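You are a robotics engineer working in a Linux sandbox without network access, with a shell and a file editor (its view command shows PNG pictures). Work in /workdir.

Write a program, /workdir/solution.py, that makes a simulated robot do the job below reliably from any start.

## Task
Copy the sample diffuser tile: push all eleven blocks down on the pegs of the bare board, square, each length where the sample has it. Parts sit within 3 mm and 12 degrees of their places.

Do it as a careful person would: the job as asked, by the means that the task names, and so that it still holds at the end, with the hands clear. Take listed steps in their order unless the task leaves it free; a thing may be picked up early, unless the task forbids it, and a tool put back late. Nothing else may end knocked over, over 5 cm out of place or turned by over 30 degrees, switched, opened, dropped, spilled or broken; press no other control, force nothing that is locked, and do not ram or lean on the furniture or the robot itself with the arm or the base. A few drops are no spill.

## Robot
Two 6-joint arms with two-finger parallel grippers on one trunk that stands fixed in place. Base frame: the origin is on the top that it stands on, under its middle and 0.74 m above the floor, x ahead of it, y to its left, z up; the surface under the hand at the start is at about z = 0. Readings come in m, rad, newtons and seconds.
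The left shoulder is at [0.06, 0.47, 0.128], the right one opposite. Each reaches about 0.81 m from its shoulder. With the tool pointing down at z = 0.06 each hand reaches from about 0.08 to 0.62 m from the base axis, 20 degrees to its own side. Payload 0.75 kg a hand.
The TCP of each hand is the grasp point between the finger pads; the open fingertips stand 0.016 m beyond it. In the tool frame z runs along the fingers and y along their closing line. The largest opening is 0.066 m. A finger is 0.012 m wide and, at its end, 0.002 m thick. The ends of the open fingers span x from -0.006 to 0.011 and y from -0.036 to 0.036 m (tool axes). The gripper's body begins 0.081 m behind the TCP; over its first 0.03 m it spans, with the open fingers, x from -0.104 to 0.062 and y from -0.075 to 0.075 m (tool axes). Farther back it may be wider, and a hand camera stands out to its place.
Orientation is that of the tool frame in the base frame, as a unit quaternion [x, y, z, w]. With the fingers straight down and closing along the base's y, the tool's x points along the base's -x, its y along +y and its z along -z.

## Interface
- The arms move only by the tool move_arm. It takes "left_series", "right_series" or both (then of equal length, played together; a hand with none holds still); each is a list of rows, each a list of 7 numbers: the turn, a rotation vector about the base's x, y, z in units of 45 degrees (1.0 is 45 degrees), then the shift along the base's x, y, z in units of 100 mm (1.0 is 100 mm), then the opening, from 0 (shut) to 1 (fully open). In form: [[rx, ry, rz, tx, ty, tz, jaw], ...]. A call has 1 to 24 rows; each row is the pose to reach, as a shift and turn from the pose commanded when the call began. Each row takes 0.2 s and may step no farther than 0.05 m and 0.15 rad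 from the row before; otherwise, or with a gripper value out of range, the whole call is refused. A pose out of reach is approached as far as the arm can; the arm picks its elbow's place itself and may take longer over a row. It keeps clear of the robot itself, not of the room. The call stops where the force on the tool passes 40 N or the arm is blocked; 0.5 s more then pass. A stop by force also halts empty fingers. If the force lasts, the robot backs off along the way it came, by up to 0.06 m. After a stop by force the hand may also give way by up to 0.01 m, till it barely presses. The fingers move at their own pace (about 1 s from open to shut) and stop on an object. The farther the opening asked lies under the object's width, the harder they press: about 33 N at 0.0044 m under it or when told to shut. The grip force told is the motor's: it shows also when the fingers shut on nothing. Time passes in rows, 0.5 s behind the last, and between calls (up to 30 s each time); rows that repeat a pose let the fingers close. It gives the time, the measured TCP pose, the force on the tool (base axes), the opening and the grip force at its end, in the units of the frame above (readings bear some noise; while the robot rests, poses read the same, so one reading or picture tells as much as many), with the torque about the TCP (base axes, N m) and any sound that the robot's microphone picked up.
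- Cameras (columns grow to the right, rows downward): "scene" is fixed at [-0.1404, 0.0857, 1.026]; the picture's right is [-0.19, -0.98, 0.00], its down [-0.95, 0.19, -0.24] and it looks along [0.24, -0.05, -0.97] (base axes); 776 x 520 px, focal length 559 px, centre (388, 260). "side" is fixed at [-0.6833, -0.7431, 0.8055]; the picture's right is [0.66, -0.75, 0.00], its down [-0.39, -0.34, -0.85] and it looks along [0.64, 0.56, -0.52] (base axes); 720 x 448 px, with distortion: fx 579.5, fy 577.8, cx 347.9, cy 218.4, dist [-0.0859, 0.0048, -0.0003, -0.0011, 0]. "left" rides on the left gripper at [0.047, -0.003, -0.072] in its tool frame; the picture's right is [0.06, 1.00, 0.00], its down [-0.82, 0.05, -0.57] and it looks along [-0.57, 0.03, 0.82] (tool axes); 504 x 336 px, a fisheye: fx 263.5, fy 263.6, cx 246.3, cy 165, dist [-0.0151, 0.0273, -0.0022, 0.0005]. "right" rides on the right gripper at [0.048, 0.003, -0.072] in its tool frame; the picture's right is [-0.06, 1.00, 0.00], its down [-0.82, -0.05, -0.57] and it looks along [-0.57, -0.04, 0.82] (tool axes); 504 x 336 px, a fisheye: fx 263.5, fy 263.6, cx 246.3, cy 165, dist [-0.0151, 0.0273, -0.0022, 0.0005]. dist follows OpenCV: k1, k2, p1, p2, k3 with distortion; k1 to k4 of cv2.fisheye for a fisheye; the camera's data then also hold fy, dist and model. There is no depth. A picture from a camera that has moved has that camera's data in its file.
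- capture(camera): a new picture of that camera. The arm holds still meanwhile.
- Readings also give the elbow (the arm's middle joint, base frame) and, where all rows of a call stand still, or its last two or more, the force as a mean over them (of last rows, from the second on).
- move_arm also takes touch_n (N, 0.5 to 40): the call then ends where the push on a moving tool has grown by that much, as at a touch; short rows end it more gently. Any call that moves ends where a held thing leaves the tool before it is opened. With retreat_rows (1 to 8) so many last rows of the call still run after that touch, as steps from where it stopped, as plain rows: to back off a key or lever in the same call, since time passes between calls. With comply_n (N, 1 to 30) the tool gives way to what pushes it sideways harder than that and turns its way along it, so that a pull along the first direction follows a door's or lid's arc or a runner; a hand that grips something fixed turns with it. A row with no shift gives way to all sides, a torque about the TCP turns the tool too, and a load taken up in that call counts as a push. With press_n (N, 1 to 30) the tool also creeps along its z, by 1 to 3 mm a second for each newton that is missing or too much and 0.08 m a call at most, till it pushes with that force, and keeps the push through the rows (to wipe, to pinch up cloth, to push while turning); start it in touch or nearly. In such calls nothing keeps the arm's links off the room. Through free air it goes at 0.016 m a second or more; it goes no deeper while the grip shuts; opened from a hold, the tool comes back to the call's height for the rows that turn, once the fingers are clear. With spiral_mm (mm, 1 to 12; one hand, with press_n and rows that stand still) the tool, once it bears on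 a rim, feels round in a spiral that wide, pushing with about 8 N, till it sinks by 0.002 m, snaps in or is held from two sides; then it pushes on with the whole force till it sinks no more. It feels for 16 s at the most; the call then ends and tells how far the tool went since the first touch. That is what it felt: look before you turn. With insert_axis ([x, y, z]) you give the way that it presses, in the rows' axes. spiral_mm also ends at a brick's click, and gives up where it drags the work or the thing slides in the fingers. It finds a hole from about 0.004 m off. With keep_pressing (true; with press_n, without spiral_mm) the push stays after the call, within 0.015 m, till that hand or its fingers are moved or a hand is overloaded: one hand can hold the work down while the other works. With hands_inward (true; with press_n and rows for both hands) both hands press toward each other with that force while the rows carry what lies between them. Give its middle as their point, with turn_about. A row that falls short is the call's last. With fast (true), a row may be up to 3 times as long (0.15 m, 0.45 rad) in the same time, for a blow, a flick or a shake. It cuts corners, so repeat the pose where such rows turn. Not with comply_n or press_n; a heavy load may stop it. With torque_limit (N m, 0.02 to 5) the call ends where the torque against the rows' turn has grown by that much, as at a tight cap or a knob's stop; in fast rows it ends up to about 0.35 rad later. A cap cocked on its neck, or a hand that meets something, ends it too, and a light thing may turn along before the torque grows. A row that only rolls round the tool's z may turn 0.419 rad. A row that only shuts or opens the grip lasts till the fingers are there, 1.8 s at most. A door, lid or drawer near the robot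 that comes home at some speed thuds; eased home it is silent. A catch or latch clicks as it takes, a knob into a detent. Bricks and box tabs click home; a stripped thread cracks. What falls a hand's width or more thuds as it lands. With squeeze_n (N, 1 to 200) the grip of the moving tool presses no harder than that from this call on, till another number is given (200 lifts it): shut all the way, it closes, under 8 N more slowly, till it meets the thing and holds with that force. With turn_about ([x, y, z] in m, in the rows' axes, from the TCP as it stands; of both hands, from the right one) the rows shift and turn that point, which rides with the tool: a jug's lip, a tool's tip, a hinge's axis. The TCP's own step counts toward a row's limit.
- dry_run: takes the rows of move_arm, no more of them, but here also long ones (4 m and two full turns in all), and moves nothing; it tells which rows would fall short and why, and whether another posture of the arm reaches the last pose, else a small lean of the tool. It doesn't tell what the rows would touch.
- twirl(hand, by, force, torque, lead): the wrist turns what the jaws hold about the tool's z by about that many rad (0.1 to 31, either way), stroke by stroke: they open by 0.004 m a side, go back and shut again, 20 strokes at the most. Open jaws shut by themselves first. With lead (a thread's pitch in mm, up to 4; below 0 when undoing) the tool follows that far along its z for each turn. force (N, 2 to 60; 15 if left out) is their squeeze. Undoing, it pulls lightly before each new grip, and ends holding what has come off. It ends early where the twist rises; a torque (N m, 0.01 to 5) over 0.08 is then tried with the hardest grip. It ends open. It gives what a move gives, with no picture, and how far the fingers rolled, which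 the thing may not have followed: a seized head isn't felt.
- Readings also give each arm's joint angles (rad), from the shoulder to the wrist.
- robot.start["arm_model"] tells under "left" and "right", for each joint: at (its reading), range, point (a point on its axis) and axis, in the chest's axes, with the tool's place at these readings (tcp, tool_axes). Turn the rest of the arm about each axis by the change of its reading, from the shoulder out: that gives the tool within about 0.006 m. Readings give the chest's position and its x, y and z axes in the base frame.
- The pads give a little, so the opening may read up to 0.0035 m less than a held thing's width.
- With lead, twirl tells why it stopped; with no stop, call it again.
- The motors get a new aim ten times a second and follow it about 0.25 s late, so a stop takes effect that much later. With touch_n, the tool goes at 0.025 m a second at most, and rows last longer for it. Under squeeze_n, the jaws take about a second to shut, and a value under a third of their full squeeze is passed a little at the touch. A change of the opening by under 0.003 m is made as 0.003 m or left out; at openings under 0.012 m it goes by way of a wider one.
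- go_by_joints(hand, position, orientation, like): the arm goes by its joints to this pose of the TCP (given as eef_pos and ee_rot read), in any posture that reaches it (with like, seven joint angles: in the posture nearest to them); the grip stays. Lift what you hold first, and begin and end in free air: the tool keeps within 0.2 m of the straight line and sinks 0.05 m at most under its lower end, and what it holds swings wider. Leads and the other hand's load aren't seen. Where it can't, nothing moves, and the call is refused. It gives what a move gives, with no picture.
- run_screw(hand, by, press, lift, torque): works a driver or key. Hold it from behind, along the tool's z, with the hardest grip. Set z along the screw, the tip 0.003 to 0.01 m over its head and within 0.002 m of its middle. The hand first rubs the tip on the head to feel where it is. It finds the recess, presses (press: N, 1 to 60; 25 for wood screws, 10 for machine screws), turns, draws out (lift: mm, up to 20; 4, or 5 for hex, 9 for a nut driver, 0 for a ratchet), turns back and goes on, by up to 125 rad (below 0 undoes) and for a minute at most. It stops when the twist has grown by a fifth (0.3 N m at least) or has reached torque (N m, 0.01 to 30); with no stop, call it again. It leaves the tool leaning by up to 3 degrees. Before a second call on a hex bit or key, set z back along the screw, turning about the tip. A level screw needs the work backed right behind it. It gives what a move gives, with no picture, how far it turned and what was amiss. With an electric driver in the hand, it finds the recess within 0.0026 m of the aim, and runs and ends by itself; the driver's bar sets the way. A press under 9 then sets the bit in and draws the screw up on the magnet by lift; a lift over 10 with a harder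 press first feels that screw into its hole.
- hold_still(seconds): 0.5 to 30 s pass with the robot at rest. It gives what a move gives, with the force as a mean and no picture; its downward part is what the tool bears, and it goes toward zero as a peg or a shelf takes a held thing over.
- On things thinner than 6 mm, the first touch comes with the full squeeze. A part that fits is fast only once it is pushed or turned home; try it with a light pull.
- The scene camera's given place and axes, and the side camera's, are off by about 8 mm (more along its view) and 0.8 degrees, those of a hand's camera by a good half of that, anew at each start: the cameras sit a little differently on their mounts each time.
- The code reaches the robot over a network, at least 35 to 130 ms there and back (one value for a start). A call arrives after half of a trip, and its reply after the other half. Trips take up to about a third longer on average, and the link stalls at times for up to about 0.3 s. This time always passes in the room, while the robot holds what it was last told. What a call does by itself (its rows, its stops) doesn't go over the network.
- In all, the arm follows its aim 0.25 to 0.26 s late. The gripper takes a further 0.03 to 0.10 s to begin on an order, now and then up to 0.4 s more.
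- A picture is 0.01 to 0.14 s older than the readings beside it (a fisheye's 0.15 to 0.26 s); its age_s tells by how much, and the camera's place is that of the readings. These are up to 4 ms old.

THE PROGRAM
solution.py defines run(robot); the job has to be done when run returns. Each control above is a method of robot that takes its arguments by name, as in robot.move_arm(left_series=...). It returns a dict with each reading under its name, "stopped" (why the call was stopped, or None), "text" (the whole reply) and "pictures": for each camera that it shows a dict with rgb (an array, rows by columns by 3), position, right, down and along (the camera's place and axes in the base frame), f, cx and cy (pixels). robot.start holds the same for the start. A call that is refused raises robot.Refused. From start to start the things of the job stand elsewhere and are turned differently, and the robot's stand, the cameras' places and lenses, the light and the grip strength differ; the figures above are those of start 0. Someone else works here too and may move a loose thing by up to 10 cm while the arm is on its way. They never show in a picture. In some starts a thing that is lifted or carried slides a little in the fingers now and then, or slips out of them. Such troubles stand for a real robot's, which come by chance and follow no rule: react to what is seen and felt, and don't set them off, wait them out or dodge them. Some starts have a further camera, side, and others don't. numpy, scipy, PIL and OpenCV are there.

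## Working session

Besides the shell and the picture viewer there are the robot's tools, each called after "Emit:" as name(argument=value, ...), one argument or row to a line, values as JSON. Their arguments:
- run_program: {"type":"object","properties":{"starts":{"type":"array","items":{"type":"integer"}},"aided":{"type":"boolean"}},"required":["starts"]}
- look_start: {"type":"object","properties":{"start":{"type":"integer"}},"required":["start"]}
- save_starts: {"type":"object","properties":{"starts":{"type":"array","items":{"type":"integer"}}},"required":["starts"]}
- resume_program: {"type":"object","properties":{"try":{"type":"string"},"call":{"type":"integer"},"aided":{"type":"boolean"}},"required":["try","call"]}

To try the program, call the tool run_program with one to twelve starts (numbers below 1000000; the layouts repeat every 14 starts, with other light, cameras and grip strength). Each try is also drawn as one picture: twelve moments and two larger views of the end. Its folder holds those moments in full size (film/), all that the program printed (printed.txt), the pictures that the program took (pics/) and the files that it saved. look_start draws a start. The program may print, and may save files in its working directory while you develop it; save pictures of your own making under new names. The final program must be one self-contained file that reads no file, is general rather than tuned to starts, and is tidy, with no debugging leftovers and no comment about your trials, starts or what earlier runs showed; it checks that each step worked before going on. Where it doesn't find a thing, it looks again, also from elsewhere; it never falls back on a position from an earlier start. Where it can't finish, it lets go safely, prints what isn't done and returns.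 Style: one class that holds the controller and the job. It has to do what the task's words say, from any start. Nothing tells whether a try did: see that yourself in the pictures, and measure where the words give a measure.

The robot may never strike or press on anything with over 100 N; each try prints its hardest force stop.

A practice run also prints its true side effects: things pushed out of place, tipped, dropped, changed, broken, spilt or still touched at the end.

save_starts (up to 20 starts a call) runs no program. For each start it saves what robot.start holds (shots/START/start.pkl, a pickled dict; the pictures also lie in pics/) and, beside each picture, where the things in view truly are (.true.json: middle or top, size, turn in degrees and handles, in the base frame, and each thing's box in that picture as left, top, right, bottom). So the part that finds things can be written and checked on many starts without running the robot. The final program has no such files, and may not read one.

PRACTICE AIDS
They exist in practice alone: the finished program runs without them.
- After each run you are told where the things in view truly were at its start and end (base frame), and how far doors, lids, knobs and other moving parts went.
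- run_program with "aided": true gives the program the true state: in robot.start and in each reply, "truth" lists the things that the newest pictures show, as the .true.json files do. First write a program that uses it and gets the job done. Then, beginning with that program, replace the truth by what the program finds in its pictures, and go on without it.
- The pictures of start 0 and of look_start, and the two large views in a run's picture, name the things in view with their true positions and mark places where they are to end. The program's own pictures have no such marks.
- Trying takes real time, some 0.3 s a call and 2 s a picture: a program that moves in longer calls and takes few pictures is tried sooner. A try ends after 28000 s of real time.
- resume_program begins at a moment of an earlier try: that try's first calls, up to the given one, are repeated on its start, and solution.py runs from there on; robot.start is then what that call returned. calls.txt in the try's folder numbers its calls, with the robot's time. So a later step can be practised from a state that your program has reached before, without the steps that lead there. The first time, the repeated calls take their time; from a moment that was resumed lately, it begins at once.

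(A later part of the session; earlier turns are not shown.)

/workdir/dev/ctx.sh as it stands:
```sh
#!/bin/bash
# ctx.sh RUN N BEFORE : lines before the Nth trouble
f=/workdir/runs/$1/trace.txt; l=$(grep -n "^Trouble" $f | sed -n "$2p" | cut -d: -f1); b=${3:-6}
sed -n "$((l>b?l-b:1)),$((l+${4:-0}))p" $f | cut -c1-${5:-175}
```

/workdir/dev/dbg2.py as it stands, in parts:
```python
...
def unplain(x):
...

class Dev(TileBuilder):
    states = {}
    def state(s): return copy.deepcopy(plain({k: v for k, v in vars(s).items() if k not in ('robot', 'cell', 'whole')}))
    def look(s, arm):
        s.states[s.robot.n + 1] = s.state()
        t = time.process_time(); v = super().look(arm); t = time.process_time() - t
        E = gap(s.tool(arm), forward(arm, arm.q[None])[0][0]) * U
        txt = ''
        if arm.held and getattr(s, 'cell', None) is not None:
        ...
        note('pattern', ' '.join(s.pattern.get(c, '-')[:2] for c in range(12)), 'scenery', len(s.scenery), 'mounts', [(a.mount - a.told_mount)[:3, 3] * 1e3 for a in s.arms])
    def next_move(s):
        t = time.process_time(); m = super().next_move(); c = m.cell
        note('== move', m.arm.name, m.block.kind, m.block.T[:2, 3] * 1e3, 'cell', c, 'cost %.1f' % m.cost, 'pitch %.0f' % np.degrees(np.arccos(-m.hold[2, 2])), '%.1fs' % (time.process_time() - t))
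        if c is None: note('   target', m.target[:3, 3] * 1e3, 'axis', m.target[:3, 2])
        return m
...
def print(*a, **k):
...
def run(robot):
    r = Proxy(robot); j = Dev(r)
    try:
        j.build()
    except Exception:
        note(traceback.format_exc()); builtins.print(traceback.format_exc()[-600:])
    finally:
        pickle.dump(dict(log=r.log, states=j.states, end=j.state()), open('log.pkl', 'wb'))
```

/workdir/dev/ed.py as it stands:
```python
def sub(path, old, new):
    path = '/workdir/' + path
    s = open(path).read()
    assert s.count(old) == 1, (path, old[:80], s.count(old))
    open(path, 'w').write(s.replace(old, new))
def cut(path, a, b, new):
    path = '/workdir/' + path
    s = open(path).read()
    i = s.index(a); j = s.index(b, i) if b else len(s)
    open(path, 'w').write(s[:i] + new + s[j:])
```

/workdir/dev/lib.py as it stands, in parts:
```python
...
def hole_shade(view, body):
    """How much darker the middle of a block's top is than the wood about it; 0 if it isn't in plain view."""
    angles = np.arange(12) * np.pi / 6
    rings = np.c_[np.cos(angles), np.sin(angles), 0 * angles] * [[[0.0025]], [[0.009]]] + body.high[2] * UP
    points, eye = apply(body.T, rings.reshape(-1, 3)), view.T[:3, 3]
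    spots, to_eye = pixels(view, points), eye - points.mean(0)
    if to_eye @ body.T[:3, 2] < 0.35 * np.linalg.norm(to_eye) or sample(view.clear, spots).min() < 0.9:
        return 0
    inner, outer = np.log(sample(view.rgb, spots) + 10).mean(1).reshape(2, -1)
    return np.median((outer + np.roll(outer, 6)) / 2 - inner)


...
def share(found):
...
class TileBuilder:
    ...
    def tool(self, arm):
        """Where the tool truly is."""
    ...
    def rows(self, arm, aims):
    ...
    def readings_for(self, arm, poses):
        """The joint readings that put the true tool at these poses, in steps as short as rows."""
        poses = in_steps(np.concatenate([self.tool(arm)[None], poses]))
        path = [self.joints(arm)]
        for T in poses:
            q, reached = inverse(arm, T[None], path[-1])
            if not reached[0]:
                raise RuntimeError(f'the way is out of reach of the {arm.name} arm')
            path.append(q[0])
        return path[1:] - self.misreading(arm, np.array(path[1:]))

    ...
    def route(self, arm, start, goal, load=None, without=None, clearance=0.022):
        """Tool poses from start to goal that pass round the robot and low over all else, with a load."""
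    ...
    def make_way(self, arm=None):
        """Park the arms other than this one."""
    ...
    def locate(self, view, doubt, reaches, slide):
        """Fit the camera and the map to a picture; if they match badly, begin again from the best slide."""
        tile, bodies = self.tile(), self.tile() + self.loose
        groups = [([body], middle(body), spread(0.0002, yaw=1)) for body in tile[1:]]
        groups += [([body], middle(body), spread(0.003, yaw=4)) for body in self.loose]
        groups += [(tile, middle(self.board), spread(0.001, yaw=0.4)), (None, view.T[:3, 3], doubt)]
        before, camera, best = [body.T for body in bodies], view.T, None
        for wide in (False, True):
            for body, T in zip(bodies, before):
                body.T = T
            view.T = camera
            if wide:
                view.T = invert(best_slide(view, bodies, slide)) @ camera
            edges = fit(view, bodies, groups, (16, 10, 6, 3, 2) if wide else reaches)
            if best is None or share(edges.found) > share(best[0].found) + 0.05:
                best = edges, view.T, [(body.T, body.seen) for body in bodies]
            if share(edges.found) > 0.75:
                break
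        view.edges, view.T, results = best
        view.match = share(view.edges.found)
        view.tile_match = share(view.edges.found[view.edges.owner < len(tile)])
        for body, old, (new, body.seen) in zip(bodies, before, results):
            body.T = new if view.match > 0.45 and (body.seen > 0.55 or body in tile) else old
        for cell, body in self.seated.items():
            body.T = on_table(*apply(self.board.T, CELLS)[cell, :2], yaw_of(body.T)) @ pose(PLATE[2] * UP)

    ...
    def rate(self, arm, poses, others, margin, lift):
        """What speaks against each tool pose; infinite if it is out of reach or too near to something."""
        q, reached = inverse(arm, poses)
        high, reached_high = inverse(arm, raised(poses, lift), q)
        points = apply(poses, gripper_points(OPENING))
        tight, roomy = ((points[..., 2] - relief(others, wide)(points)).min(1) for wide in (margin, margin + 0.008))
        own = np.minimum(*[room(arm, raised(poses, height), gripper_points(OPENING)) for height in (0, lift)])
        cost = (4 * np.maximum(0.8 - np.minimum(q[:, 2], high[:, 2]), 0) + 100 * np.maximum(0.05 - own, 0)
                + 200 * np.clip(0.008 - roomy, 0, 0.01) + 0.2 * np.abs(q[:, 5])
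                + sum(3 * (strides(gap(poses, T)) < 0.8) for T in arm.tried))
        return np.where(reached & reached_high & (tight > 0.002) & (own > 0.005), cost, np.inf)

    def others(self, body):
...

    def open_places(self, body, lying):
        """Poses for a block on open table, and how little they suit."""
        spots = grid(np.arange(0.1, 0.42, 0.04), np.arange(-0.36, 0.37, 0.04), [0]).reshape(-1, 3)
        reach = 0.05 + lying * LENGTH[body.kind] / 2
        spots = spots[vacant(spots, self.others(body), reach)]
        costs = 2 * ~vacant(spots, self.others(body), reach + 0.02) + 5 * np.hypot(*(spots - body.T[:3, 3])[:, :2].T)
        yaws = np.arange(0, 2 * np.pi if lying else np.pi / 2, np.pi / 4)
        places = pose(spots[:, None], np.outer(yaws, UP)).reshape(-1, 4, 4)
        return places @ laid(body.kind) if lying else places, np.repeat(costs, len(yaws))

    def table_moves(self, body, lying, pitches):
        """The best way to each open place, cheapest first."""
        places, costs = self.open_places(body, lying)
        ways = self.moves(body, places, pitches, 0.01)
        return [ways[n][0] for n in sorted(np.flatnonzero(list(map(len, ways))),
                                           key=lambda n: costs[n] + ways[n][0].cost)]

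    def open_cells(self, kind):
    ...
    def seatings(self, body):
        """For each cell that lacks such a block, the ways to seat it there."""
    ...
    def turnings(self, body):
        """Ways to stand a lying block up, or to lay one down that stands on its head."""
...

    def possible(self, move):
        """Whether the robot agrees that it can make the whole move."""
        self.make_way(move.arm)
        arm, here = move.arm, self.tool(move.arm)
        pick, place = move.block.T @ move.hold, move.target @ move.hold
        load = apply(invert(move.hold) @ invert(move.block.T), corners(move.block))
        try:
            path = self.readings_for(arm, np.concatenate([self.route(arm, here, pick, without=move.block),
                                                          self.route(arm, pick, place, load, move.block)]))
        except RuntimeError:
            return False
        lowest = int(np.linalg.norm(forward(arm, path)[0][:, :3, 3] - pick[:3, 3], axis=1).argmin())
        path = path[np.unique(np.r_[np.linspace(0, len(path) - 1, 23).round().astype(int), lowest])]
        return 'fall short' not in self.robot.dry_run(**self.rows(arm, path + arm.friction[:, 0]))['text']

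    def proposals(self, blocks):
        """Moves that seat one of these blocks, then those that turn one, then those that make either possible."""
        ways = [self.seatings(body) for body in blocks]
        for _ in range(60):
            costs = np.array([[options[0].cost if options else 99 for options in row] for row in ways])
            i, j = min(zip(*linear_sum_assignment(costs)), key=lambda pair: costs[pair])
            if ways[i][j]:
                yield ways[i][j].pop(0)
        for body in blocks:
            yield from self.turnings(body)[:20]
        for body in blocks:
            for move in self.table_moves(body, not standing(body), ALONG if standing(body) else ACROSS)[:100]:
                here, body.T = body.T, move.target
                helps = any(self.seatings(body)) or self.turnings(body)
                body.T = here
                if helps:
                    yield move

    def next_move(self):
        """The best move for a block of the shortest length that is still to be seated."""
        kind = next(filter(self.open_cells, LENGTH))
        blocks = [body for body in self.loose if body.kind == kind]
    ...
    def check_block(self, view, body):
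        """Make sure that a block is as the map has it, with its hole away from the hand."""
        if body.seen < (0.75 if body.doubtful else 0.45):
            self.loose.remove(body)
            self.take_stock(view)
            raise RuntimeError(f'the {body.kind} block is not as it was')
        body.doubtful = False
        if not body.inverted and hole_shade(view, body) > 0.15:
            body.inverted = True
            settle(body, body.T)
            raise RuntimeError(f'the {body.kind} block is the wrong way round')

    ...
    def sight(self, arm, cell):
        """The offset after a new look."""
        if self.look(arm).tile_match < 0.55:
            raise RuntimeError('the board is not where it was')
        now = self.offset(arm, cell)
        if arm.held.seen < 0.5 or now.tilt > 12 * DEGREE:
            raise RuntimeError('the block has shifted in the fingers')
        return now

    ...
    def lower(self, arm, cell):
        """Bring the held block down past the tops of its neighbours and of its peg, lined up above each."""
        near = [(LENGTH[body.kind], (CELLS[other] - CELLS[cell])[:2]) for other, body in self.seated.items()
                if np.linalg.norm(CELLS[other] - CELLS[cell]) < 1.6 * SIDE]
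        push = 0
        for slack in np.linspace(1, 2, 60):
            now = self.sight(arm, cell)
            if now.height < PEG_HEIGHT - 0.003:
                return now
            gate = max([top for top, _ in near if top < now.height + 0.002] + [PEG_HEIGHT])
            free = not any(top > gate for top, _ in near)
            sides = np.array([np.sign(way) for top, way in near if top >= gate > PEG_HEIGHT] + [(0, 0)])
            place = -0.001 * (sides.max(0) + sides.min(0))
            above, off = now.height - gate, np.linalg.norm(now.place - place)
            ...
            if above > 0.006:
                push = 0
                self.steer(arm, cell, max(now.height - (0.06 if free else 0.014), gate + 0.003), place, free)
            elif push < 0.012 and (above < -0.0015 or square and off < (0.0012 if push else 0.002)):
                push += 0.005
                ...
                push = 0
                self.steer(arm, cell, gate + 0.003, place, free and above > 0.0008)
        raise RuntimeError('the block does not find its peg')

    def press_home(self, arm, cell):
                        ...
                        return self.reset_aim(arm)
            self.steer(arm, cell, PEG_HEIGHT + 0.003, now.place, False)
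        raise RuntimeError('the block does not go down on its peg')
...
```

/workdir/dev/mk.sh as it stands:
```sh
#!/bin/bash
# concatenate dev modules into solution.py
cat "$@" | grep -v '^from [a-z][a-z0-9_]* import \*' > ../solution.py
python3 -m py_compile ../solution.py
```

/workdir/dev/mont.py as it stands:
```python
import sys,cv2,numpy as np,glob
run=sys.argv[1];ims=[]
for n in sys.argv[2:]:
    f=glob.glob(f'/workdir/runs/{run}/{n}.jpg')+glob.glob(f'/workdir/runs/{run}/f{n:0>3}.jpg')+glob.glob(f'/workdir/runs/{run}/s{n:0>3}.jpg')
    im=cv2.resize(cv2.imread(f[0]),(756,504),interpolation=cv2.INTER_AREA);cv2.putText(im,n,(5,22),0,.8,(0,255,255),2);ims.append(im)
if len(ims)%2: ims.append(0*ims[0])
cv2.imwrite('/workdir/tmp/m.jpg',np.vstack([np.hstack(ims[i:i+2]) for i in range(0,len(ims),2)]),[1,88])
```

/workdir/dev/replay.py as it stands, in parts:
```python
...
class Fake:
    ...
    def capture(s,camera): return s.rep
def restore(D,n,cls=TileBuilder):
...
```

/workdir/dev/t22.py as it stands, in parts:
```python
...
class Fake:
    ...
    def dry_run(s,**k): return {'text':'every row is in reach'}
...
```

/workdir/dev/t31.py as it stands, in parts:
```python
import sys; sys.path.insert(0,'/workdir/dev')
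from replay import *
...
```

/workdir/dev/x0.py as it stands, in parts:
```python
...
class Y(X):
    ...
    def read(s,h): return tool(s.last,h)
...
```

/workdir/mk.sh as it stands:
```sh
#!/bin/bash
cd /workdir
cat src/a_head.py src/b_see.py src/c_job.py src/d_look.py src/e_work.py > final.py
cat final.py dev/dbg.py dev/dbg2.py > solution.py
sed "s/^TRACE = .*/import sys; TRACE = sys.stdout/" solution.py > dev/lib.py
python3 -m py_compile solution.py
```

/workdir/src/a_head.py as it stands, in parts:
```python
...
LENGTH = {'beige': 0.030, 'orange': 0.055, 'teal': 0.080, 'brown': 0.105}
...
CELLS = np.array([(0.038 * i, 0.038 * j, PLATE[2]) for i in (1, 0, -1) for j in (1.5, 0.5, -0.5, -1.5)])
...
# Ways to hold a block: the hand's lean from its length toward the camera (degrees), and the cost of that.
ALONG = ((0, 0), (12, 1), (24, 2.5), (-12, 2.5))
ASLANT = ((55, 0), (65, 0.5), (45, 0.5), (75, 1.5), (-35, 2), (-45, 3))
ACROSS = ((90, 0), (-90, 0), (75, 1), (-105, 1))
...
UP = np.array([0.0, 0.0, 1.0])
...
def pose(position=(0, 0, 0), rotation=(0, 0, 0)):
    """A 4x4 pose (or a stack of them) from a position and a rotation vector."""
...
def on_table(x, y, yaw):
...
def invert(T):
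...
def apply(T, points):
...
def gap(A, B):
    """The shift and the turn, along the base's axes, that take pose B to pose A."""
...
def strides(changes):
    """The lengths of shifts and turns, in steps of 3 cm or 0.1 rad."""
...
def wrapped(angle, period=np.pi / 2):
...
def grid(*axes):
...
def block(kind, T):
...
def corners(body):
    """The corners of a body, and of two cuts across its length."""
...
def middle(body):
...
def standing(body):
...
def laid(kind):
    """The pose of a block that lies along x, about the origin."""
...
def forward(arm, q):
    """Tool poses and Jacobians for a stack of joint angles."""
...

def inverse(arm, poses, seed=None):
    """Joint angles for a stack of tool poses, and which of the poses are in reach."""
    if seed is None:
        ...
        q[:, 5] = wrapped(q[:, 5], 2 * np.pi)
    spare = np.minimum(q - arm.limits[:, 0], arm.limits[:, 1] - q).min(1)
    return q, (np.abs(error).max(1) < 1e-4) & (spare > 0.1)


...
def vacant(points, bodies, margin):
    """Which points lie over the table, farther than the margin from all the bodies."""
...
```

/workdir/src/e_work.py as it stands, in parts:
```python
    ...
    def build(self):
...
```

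```bash
cd /workdir; cat > /tmp/e.py <<'E'
import sys; sys.path.insert(0,'/workdir/dev')
from ed import *
A,B,C,D,W=['src/'+n+'.py' for n in 'a_head b_see c_job d_look e_work'.split()]
sub(A,'''def inverse(arm, poses, seed=None):
    """Joint angles for a stack of tool poses, and which of the poses are in reach."""''','''def inverse(arm, poses, seed=None, spare=0.15):
    """Joint angles for a stack of tool poses, and which poses are in reach with so many rad to spare."""''')
sub(A,"""    spare = np.minimum(q - arm.limits[:, 0], arm.limits[:, 1] - q).min(1)
    return q, (np.abs(error).max(1) < 1e-4) & (spare > 0.1)
""","""    within = np.minimum(q - arm.limits[:, 0], arm.limits[:, 1] - q).min(1) > spare
    return q, within & (np.abs(error).max(1) < 1e-4)
""")
sub(A,"(24, 2.5), (-12, 2.5))","(24, 2.5), (-12, 2.5), (-24, 5), (36, 6))")
sub(C,"inverse(arm, T[None], path[-1])","inverse(arm, T[None], path[-1], 0)")
sub(B,"[[[0.0025]], [[0.009]]]","[[[0.0028]], [[0.006]]]")
sub(W,"arm.held.seen < 0.5 or","arm.held.seen < 0.35 or")
sub(W,"""            free = not any(top > gate for top, _ in near)
""","""            step = 0.014 if any(top > gate for top, _ in near) else 0.06
""")
sub(W,"max(now.height - (0.06 if free else 0.014), gate + 0.003), place, free)","max(now.height - step, gate + 0.003), place)")
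sub(W,"gate + 0.003, place, free and above > 0.0008)","gate + 0.003, place)")
sub(W,"PEG_HEIGHT + 0.003, now.place, False)","PEG_HEIGHT + 0.003, now.place)")
cut(W,"    def proposals(","    def next_move(",'''    def proposals(self, blocks):
        """Moves that seat one of these blocks, then those that turn one, then those that make either possible."""
        ways = [self.seatings(body) for body in blocks]
        for _ in range(60):
            costs = np.array([[options[0].cost if options else 99 for options in row] for row in ways])
            i, j = min(zip(*linear_sum_assignment(costs)), key=lambda pair: costs[pair])
            if ways[i][j]:
                yield ways[i][j].pop(0)
        for body in blocks:
            yield from self.turnings(body)[:20]
        for body in blocks:
            for other in sorted(self.loose, key=lambda other: np.linalg.norm(middle(other) - middle(body)))[:4]:
                moves = self.table_moves(other, not standing(other), ALONG if standing(other) else ACROSS)
                for move in moves[:100 if other is body else 5]:
                    here, other.T = other.T, move.target
                    helps = any(self.seatings(body)) or self.turnings(body)
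                    other.T = here
                    if helps:
                        yield move

''')
sub('dev/dbg2.py',"        t = time.process_time(); m = super().next_move()","""        for kind in list(FORCE):
            if next(filter(s.open_cells, LENGTH)) == kind and len(s.open_cells(kind)) == 1:
                FORCE.remove(kind); [b for b in s.loose if b.kind == kind][0].inverted = True
        t = time.process_time(); m = super().next_move()""")
sub('dev/dbg2.py',"class Dev(","import os\nSTART = int(os.getcwd().split('start')[-1]) if 'start' in os.getcwd() else -1\nFORCE = {23: ['beige', 'teal'], 25: ['orange', 'brown'], 18: ['beige', 'brown']}.get(START, [])\nclass Dev(")
E
python3 /tmp/e.py; ./mk.sh
```

```text
(no output)
```

Emit:
run_program(
  starts=[23,25,18],
  aided=true,
)

```text
start 23: the program ran to its end; ended at 650 s after 593 calls; force stops 0; side effects: none; picture: runs/024_start23/film.png
truly, at the start (base frame, m): pegged diffuser board middle [0.174, -0.034, 0.015], turned -77.0 degrees; medium diffuser block middle [0.139, 0.161, 0.028], turned -95.0 degrees; short diffuser block middle [-0.012, -0.27, 0.015], turned -130.0 degrees; long diffuser block middle [0.186, -0.203, 0.04], turned -106.0 degrees; short diffuser block middle [0.093, 0.225, 0.015], turned -119.0 degrees; short diffuser block middle [0.204, -0.266, 0.015], turned -105.0 degrees; extra long diffuser block middle [0.007, 0.092, 0.053], turned -127.0 degrees; long diffuser block middle [0.251, 0.159, 0.04], turned -72.0 degrees; long diffuser block middle [-0.012, -0.16, 0.04], turned -46.0 degrees; short diffuser block middle [0.314, 0.247, 0.015], turned -96.0 degrees; extra long diffuser block middle [0.242, -0.2, 0.053], turned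 -90.0 degrees; medium diffuser block middle [0.103, -0.275, 0.028], turned -86.0 degrees; sample diffuser tile middle [0.386, 0.011, 0.062], turned -65.0 degrees; sample sign middle [0.484, -0.237, 0.107], turned -90.0 degrees; offcuts carton middle [0.5, 0.408, 0.06], turned -86.0 degrees
truly, at the end (base frame, m): pegged diffuser board middle [0.175, -0.039, 0.015], turned -77.0 degrees; medium diffuser block middle [0.125, 0.007, 0.046], turned 13.0 degrees; short diffuser block middle [0.134, -0.03, 0.033], turned -167.0 degrees; long diffuser block middle [0.187, -0.095, 0.058], turned 103.0 degrees; short diffuser block middle [0.208, -0.013, 0.033], turned -167.0 degrees; short diffuser block middle [0.151, -0.104, 0.033], turned 13.0 degrees; extra long diffuser block middle [0.171, -0.021, 0.071], turned 14.0 degrees; long diffuser block middle [0.199, 0.025, 0.058], turned -77.0 degrees; long diffuser block middle [0.142, -0.067, 0.058], turned 13.0 degrees; short diffuser block middle [0.162, 0.016, 0.033], turned -77.0 degrees; extra long diffuser block middle [0.216, -0.049, 0.071], turned -77.0 degrees; medium diffuser block middle [0.225, -0.087, 0.046], turned -77.0 degrees; offcuts carton middle [0.5, 0.408, 0.06], turned -86.0 degrees; sample sign middle [0.484, -0.237, 0.107], turned -90.0 degrees
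Trouble: the beige block is not as it was
Trouble: the beige block is the wrong way round
Trouble: the right arm was stopped on its way
Trouble: the right arm was stopped on its way
Trouble: the teal block is the wrong way round

start 25: the program ran to its end; ended at 318 s after 168 calls; force stops 0; side effects: none; picture: runs/024_start25/film.png
truly, at the start (base frame, m): pegged diffuser board middle [0.178, -0.035, 0.015], turned -63.0 degrees; medium diffuser block middle [0.124, 0.212, 0.028], turned -89.0 degrees; short diffuser block middle [0.116, -0.296, 0.015], turned -65.0 degrees; long diffuser block middle [0.026, -0.096, 0.04], turned -73.0 degrees; short diffuser block middle [0.067, 0.245, 0.015], turned -117.0 degrees; short diffuser block middle [0.196, -0.317, 0.015], turned -74.0 degrees; extra long diffuser block middle [0.101, 0.156, 0.053], turned -76.0 degrees; long diffuser block middle [0.272, 0.144, 0.04], turned -76.0 degrees; long diffuser block middle [0.013, -0.24, 0.04], turned -109.0 degrees; short diffuser block middle [0.286, 0.223, 0.015], turned -98.0 degrees; extra long diffuser block middle [0.186, -0.188, 0.053], turned -105.0 degrees; medium diffuser block middle [0.112, -0.23, 0.028], turned -70.0 degrees; offcuts carton middle [0.5, 0.408, 0.06], turned -86.0 degrees; sample diffuser tile middle [0.422, 0.076, 0.062], turned -69.0 degrees; sample sign middle [0.393, -0.313, 0.107], turned -128.0 degrees
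truly, at the end (base frame, m): pegged diffuser board middle [0.181, -0.044, 0.015], turned -65.0 degrees; medium diffuser block middle [0.239, -0.08, 0.046], turned -64.0 degrees; short diffuser block middle [0.138, -0.044, 0.033], turned 115.0 degrees; long diffuser block middle [0.026, -0.096, 0.04], turned -73.0 degrees; short diffuser block middle [0.207, -0.011, 0.033], turned -155.0 degrees; short diffuser block middle [0.171, -0.112, 0.033], turned 25.0 degrees; extra long diffuser block middle [0.101, 0.156, 0.053], turned -76.0 degrees; long diffuser block middle [0.272, 0.144, 0.04], turned -76.0 degrees; long diffuser block middle [0.013, -0.24, 0.04], turned -109.0 degrees; short diffuser block middle [0.156, 0.007, 0.033], turned -65.0 degrees; extra long diffuser block middle [0.186, -0.188, 0.053], turned -105.0 degrees; medium diffuser block middle [0.137, -0.351, 0.018], turned -133.0 degrees; sample sign middle [0.393, -0.313, 0.107], turned -128.0 degrees; offcuts carton middle [0.5, 0.408, 0.06], turned -86.0 degrees
Trouble: no orange block can be brought to its place
Trouble: no orange block can be brought to its place
Trouble: no orange block can be brought to its place
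Trouble: no orange block can be brought to its place
Trouble: no orange block can be brought to its place
Trouble: no orange block can be brought to its place
Trouble: no orange block can be brought to its place
Trouble: no orange block can be brought to its place
Trouble: no orange block can be brought to its place
Trouble: no orange block can be brought to its place
Trouble: no orange block can be brought to its place
Not done: 1 orange still to be seated.
Not done: 3 teal still to be seated.
Not done: 2 brown still to be seated.

start 18: the program ran to its end; ended at 595 s after 550 calls; force stops 0; side effects: none; picture: runs/024_start18/film.png
truly, at the start (base frame, m): pegged diffuser board middle [0.165, -0.069, 0.015], turned -96.0 degrees; medium diffuser block middle [0.099, 0.099, 0.028], turned -103.0 degrees; short diffuser block middle [-0.003, -0.314, 0.015], turned -80.0 degrees; long diffuser block middle [0.188, -0.25, 0.04], turned -100.0 degrees; short diffuser block middle [0.0, 0.172, 0.015], turned -124.0 degrees; short diffuser block middle [0.24, -0.316, 0.015], turned -65.0 degrees; extra long diffuser block middle [0.106, 0.202, 0.053], turned -62.0 degrees; long diffuser block middle [0.228, 0.131, 0.04], turned -77.0 degrees; long diffuser block middle [0.017, -0.223, 0.04], turned -70.0 degrees; short diffuser block middle [0.202, 0.214, 0.015], turned -102.0 degrees; extra long diffuser block middle [0.291, -0.199, 0.053], turned -109.0 degrees; medium diffuser block middle [0.121, -0.292, 0.028], turned -58.0 degrees; sample diffuser tile middle [0.362, 0.056, 0.062], turned -81.0 degrees; sample sign middle [0.49, -0.238, 0.107], turned -61.0 degrees; offcuts carton middle [0.5, 0.408, 0.06], turned -86.0 degrees
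truly, at the end (base frame, m): pegged diffuser board middle [0.166, -0.053, 0.015], turned -97.0 degrees; medium diffuser block middle [0.134, 0.007, 0.046], turned 173.0 degrees; short diffuser block middle [0.173, 0.004, 0.033], turned -7.0 degrees; long diffuser block middle [0.159, -0.11, 0.058], turned 173.0 degrees; short diffuser block middle [0.13, -0.031, 0.033], turned -7.0 degrees; short diffuser block middle [0.122, -0.106, 0.033], turned -97.0 degrees; extra long diffuser block middle [0.169, -0.034, 0.071], turned -97.0 degrees; long diffuser block middle [0.21, -0.001, 0.058], turned -97.0 degrees; long diffuser block middle [0.126, -0.068, 0.058], turned -96.0 degrees; short diffuser block middle [0.206, -0.039, 0.033], turned -97.0 degrees; extra long diffuser block middle [0.202, -0.076, 0.071], turned -97.0 degrees; medium diffuser block middle [0.197, -0.114, 0.046], turned 173.0 degrees; offcuts carton middle [0.5, 0.408, 0.06], turned -86.0 degrees; sample sign middle [0.49, -0.238, 0.107], turned -61.0 degrees
Trouble: the beige block is the wrong way round
Trouble: the brown block is not as it was
```

```bash
cd /workdir; for r in 23 18 25; do echo "--- $r"; grep -E "cell None|target|Trouble|hole 0\.[1-9]|hole 1|out of reach, app" runs/024_start$r/trace.txt | sed 's/m 0.*pick err/pick err/' | cut -c1-170 | head -30; done; cat runs/02[34]*/trace.txt | grep -o "hole [-0-9.]*" | sort -k2 -n | uniq -c | tail -12
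```

```text
--- 23
Trouble: the beige block is not as it was
== move right beige [ 207.   -258.17] cell None cost 1.1 pitch 12 6.2s
   target [ 220. -320.    0.] axis [-0.  0.  1.]
== move right beige [ 222.28 -318.86] cell None cost 0.6 pitch 55 1.6s
   target [ 205. -320.   18.] axis [1. 0. 0.]
== move right beige [ 234.66 -319.75] cell None cost 0.2 pitch 90 2.4s
   target [ 270.61 -309.39   18.  ] axis [-0.71 -0.71  0.  ]
156 r pick err [-0.62 -0.18  1.26 -0.03  0.16 -0.1 ] seen 1.00 hole 0.27 F [0. 1. 2.] 0.1s
Trouble: the beige block is the wrong way round
== move right beige [ 205.1  -319.14] cell None cost 1.1 pitch 45 1.2s
   target [ 220. -320.    0.] axis [0. 0. 1.]
== move right teal [ 188.62 -194.88] cell None cost 0.6 pitch 55 2.3s
   target [ 168.28 -308.28   18.  ] axis [-0.71  0.71  0.  ]
== move right teal [ 112.6  -251.09] cell None cost 2.4 pitch 55 1.4s
   target [ 100. -240.    0.] axis [0. 0. 1.]
350 move_arm ["right hand out of reach, approached as far as the arm can: row 2 (row 2: the arm would meet the robot's body; short by 0.016 m and 0.0 rad)"]
Trouble: the right arm was stopped on its way
== move right teal [ 113.46 -251.01] cell None cost 3.0 pitch 65 2.8s
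   target [ 140. -320.    0.] axis [0. 0. 1.]
371 move_arm ["right hand out of reach, approached as far as the arm can: row 1 (row 1: the arm would meet the robot's body; short by 0.005 m and 0.0 rad)"]
Trouble: the right arm was stopped on its way
== move right teal [ 113.98 -251.89] cell None cost 2.0 pitch 90 6.1s
   target [ 100. -280.   18.] axis [0. 1. 0.]
== move right teal [ 100.33 -280.45] cell None cost 4.1 pitch 75 0.6s
   target [ 100. -280.    0.] axis [0. 0. 1.]
433 r pick err [-2.97 -2.98 70.03 -0.22  0.27  0.08] seen 1.00 hole 1.44 F [ 0.  2. -0.] 0.1s
Trouble: the teal block is the wrong way round
== move right teal [ 102.75 -277.41] cell None cost 0.6 pitch 55 3.1s
   target [ 128.28 -308.28   18.  ] axis [-0.71  0.71  0.  ]
440 r m 1.00/54 b0.00 E [ 6.   3.9  1.1 -2.3  1.3 -0.5] pick err [ 4.92  0.51 65.86 -0.63  0.16 -0.45] seen 1.00 hole 1.93 F [1. 0. 1.] 0.1s
--- 18
== move right beige [  -1.82 -311.57] cell None cost 3.1 pitch 0 6.4s
   target [ 260. -360.    0.] axis [0. 0. 1.]
== move right beige [ 261.1  -359.48] cell None cost 0.6 pitch 55 1.3s
   target [ 249.39 -370.61   18.  ] axis [0.71 0.71 0.  ]
== move right beige [ 269.47 -349.36] cell None cost 0.7 pitch 90 2.5s
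   target [ 245. -360.   18.] axis [1. 0. 0.]
== move right beige [ 245.82 -359.49] cell None cost 0.6 pitch 55 0.8s
   target [ 220. -360.    0.] axis [-0.  0.  1.]
166 r pick err [-0.73 -2.74 70.99 -0.79 -0.36  0.04] seen 1.00 hole 1.16 F [ 2. -0.  0.] 0.1s
Trouble: the beige block is the wrong way round
== move right beige [ 219.36 -358.68] cell None cost 1.1 pitch 45 1.5s
   target [ 205. -360.   18.] axis [1. 0. 0.]
173 r pick err [ 3.55 -2.45 68.18  0.17 -0.2  -0.58] seen 1.00 hole 1.73 F [ 0. -1.  1.] 0.1s
175 r pick err [ 0.56 -2.62 30.77 -0.45 -0.09 -0.28] seen 0.99 hole 1.36 F [0. 0. 1.] 0.1s
== move right beige [ 234.31 -359.92] cell None cost 1.1 pitch 105 5.2s
   target [ 310.61 -349.39   18.  ] axis [-0.71 -0.71  0.  ]
== move right beige [ 310.86 -349.37] cell None cost 0.1 pitch 90 6.4s
   target [ 310.61 -349.39   18.  ] axis [-0.71 -0.71  0.  ]
== move right beige [ 310.66 -349.15] cell None cost 0.8 pitch 90 9.2s
   target [ 300. -375.   18.] axis [0. 1. 0.]
== move right beige [ 302.18 -375.33] cell None cost 4.5 pitch 45 0.9s
   target [ 300. -360.    0.] axis [0. 0. 1.]
== move left brown [102.43 196.38] cell None cost 0.5 pitch 55 3.8s
   target [ 62.88 237.12  18.  ] axis [ 0.71 -0.71  0.  ]
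Trouble: the brown block is not as it was
--- 25
== move right orange [ 115.72 -230.29] cell None cost 1.8 pitch 55 1.7s
   target [ 120.55 -379.45   18.  ] axis [0.71 0.71 0.  ]
Trouble: no orange block can be brought to its place
Trouble: no orange block can be brought to its place
Trouble: no orange block can be brought to its place
Trouble: no orange block can be brought to its place
Trouble: no orange block can be brought to its place
Trouble: no orange block can be brought to its place
Trouble: no orange block can be brought to its place
Trouble: no orange block can be brought to its place
Trouble: no orange block can be brought to its place
Trouble: no orange block can be brought to its place
Trouble: no orange block can be brought to its place
      3 hole 0.05
      1 hole 0.06
      2 hole 0.07
      1 hole 0.12
      1 hole 0.14
      1 hole 0.17
      1 hole 0.27
      1 hole 1.16
      1 hole 1.36
      1 hole 1.44
      1 hole 1.73
      1 hole 1.93
```

```bash
cd /workdir; dev/ctx.sh 024_start18 2 4 8 230; python3 dev/mont.py 024_start23 156 433; cp tmp/m.jpg tmp/m1.jpg; dev/ctx.sh 024_start23 1 2 1 200
```

```text
== move left brown [102.43 196.38] cell None cost 0.5 pitch 55 3.8s
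   target [ 62.88 237.12  18.  ] axis [ 0.71 -0.71  0.  ]
510 l m 0.78/307 b0.83 E [ 0.3 -2.1 -4.6 -0.3 -1.3 -1.3] pick err [ 5.74 -5.54 63.63  0.04  0.46  0.41] seen 0.49 hole 0.00 F [1. 1. 1.] 0.1s
510 stock []
Trouble: the brown block is not as it was
513 stock [('br', 104, 197, 52)]
== move left brown [103.53 197.1 ] cell 5 cost 1.2 pitch 12 0.5s
516 l m 0.87/668 b0.84 E [-2.7 -2.6  1.5  0.2 -1.8 -1.5] pick err [-3.01 -4.58 65.34  1.6  -0.03  0.75] seen 0.99 hole 0.00 F [0. 1. 2.] 0.1s
518 l m 0.89/751 b0.86 E [-2.4 -3.5  1.3  0.2 -1.7 -1.6] pick err [-1.31 -1.41 30.01 -0.02 -0.1  -0.01] seen 0.99 hole -0.02 F [-1.  1.  1.] 0.1s
520 l m 0.91/787 b0.88 E [-2.6 -3.5  0.6  0.2 -1.7 -1.7] pick err [-0.61 -0.26 -0.95 -0.19 -0.2  -0.23] seen 0.98 hole -0.02 F [-0. -0.  1.] 0.1s
521 gripped 0.0351 32.4
523 l m 0.94/127 b0.94 E [ 0.1 -2.8 -0.5 -0.1 -1.9 -0.8] off [ 0.58 -2.21] z 124.1 tilt 0.9 yaw 0.3 | held 0.94 foot [19.23 -0.25 97.24] F [-2.  5. -4.] 0.1s
    steer -1.0 1.0 z 108.0
64 r m 0.75/244 b1.00 E [12.1  1.9  0.9 -2.  -0.7 -1.9] pick err [14.34 -3.97 63.25 -0.62 -0.36 -0.14] seen 0.45 hole 0.01 F [-0.  1.  0.] 0.1s
64 stock [('or', 105, -265, 27), ('te', -10, -147, 40), ('be', 209, -259, 15), ('te', 256, 167, 40), ('br', 12, 101, 53), ('te', 190, -194, 40), ('br', 246, -191, 52), ('or', 147, 169, 27), ('be', -10
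Trouble: the beige block is not as it was
68 stock [('or', 105, -266, 27), ('te', -10, -148, 40), ('be', 207, -258, 15), ('te', 257, 169, 40), ('br', 13, 105, 53), ('te', 190, -193, 40), ('br', 246, -191, 52), ('or', 146, 172, 27), ('be', -10
```

View /workdir/tmp/m1.jpg

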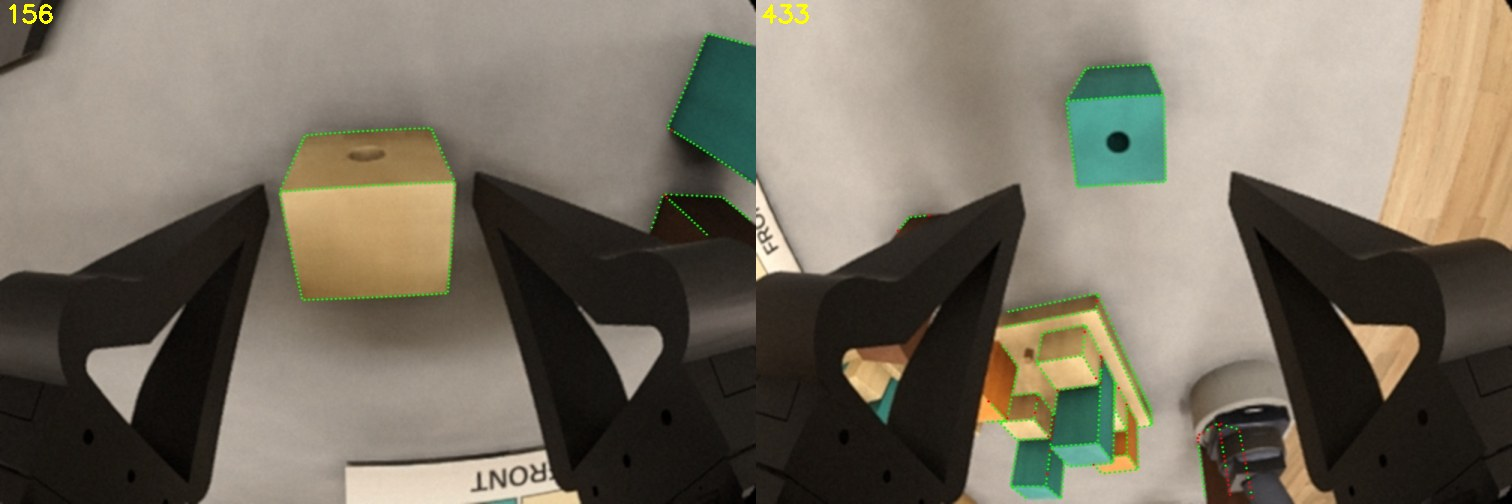

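```bash
cd /workdir; cat > /tmp/e.py <<'E'
import sys; sys.path.insert(0,'/workdir/dev')
from ed import *
A,B,C,D,W=['src/'+n+'.py' for n in 'a_head b_see c_job d_look e_work'.split()]
cut(W,"    def open_places(","    def table_moves(",'''    def open_places(self, body, lying):
        """Poses for a block on open table, and how little they suit."""
        spots = grid(np.arange(0.06, 0.42, 0.03), np.arange(-0.48, 0.49, 0.03), [0]).reshape(-1, 3)
        out = np.min([np.hypot(*(spots - arm.points[0])[:, :2].T) for arm in self.arms], 0)
        reach = 0.04 + lying * LENGTH[body.kind] / 2
        costs = (30 * np.maximum(0.27 - out, 0) + 5 * np.hypot(*(spots - body.T[:3, 3])[:, :2].T)
                 + sum(~vacant(spots, self.others(body), reach + more) for more in (0.015, 0.03)))
        usable = np.flatnonzero(vacant(spots, self.others(body), reach) & (out > 0.2))
        usable = usable[costs[usable].argsort()[:60]]
        yaws = np.arange(0, 2 * np.pi if lying else np.pi / 2, np.pi / 4)
        places = pose(spots[usable, None], np.outer(yaws, UP)).reshape(-1, 4, 4)
        return places @ laid(body.kind) if lying else places, np.repeat(costs[usable], len(yaws))

''')
cut(W,"    def possible(","    def proposals(",'''    def possible(self, move):
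        """Whether the robot agrees that it can make the whole move, even a little nearer to its shoulder."""
        self.make_way(move.arm)
        arm, margin = move.arm, 0.012 if move.cell is None else 0.002
        pick, place = (pose(margin * UP * -0.5 + margin * (arm.points[0] - T[:3, 3]) * (1, 1, 0)
                            / np.hypot(*(arm.points[0] - T[:3, 3])[:2])) @ T @ move.hold
                       for T in (move.block.T, move.target))
        load = apply(invert(move.hold) @ invert(move.block.T), corners(move.block))
        try:
            path = self.readings_for(arm, np.concatenate([self.route(arm, self.tool(arm), pick, without=move.block),
                                                          self.route(arm, pick, place, load, move.block)]))
        except RuntimeError:
            return False
        lowest = int(np.linalg.norm(forward(arm, path)[0][:, :3, 3] - pick[:3, 3], axis=1).argmin())
        path = path[np.unique(np.r_[np.linspace(0, len(path) - 1, 23).round().astype(int), lowest])]
        return 'fall short' not in self.robot.dry_run(**self.rows(arm, path + arm.friction[:, 0]))['text']

''')
sub(W,"""                    helps = any(self.seatings(body)) or self.turnings(body)
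""","""                    helps = any(map(self.possible, sum((ways[:2] for ways in self.seatings(body)), [])
                                    + self.turnings(body)[:4]))
""")
sub(W,"""                + 200 * np.clip(0.008 - roomy, 0, 0.01) + 0.2 * np.abs(q[:, 5])
                + sum(3 * (strides(gap(poses, T)) < 0.8) for T in arm.tried))
        return np.where(reached & reached_high & (tight > 0.002) & (own > 0.005), cost, np.inf)
""","""                + 200 * np.clip(0.008 - roomy, 0, 0.01) + 0.2 * np.abs(q[:, 5]) + 3 * tries)
        return np.where(reached & reached_high & (tight > 0.002) & (own > 0.005) & (tries < 3), cost, np.inf)
""")
sub(W,"""        cost = (4 * np.maximum(0.8""","""        tries = sum(strides(gap(poses, T)) < 0.8 for T in arm.tried)
        cost = (4 * np.maximum(0.8""")
sub(W,"hole_shade(view, body) > 0.15","hole_shade(view, body) > 0.25")
sub(D,"if share(edges.found) > 0.75:","if share(edges.found) > 0.85:")
sub('dev/dbg2.py',"FORCE = {23: ['beige', 'teal'], 25: ['orange', 'brown'], 18: ['beige', 'brown']}","FORCE = {39: ['orange', 'brown']}")
E
python3 /tmp/e.py; ./mk.sh; cat > dev/t32.py <<'E'
import sys; sys.path.insert(0,'/workdir/dev')
from replay import *
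def one(run):
    D=load(run); out=[]
    for n in sorted(D['states']):
        if n>=len(D['log']) or not D['states'][n].get('aimed'): continue
        j,arm=restore(D,n)
        if arm.held: continue
        T=unplain(D['states'][n]['aimed'][0]) if isinstance(D['states'][n]['aimed'][0],dict) else D['states'][n]['aimed'][0]
        v=j.look(arm); b=min(j.loose,key=lambda b:np.linalg.norm(middle(b)-middle(T)))
        out.append((hole_shade(v,b),b.seen,run,n))
    return out
if __name__=='__main__':
    from multiprocessing import Pool
    with Pool(2) as p: R=sum(p.map(one,[os.path.basename(p) for p in sorted(glob.glob('/workdir/runs/023*'))]),[])
    builtins.print(len(R),[(round(float(r[0]),2),r[2][4:],r[3]) for r in sorted(R)[-5:]]); builtins.print([(round(float(r[1]),2),r[2][4:],r[3]) for r in sorted(R,key=lambda r:r[1])[:8]])
E
OMP_NUM_THREADS=1 python3 dev/t32.py
```

```text
283 [(0.02, 'start0', 88), (0.03, 'start2', 16), (0.06, 'start1', 86), (0.07, 'start2', 238), (0.07, 'start7', 152)]
[(0.0, 'start3', 145), (0.9, 'start1', 270), (0.9, 'start2', 282), (0.9, 'start2', 280), (0.91, 'start7', 160), (0.92, 'start0', 90), (0.92, 'start4', 308), (0.93, 'start7', 176)]
```

```bash
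cd /workdir; sed -i 's/hole_shade(view, body) > 0.25/hole_shade(view, body) > 0.2/' src/e_work.py; python3 - <<'E'
import sys; sys.path.insert(0,'/workdir/dev')
from ed import *
sub('dev/dbg2.py',"        j.build()\n","        j.build(); r.capture(camera='scene')\n")
E
./mk.sh; cat > dev/check.py <<'E'
import sys; sys.path.insert(0,'/workdir/dev')
from replay import *
PAT='teal beige brown orange beige brown - teal orange beige teal beige'.split()
for p in sorted(glob.glob('/workdir/runs/'+sys.argv[1]),key=lambda p:(p.split('_start')[0],int(p.split('start')[-1]))):
    D=load(os.path.basename(p)); tr=D['log'][-1][2].get('truth') or []; txt=open(p+'/trace.txt').read()
    res='?'
    bs=[t for t in tr if 'board' in t['name']]
    if bs:
        best=None
        for flip in (90,270):
            B=on_table(*bs[0]['centre'][:2],np.radians(bs[0]['yaw']+flip)); ok=0; worst=np.zeros(3)
            for t in tr:
                if 'block' not in t['name']: continue
                L=max(t['size']) if max(t['size'])>.04 else .03; l=apply(invert(B),[t['centre']])[0]-L/2*UP; c=np.linalg.norm(CELLS-l,axis=1).argmin(); e=l-CELLS[c]
                err=np.array([np.hypot(*e[:2])*1e3,abs(e[2])*1e3,abs(wrapped(np.radians(t['yaw']-bs[0]['yaw'])))*57.3])
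                if PAT[c]!='-' and abs(LENGTH[PAT[c]]-L)<.003 and err[0]<3 and err[1]<3 and t['tilt']<5: ok+=1; worst=np.maximum(worst,err)
            if best is None or ok>best[0]: best=ok,worst
        res='%d/%d worst %s'%(best[0],sum('block' in t['name'] for t in tr),best[1].round(1))
    F=max(np.linalg.norm(r.get(s+'_contact_force',[0])) for _,_,r in D['log'] for s in ('left','right'))
    builtins.print(os.path.basename(p),res,'calls',len(D['log']),'maxF %.0f'%F,'|',[l[13:45] for l in txt.split('\n') if l.startswith('Trouble')][:6],'CRASH' if 'Traceback' in txt else '')
E
```

```text
(no output)
```

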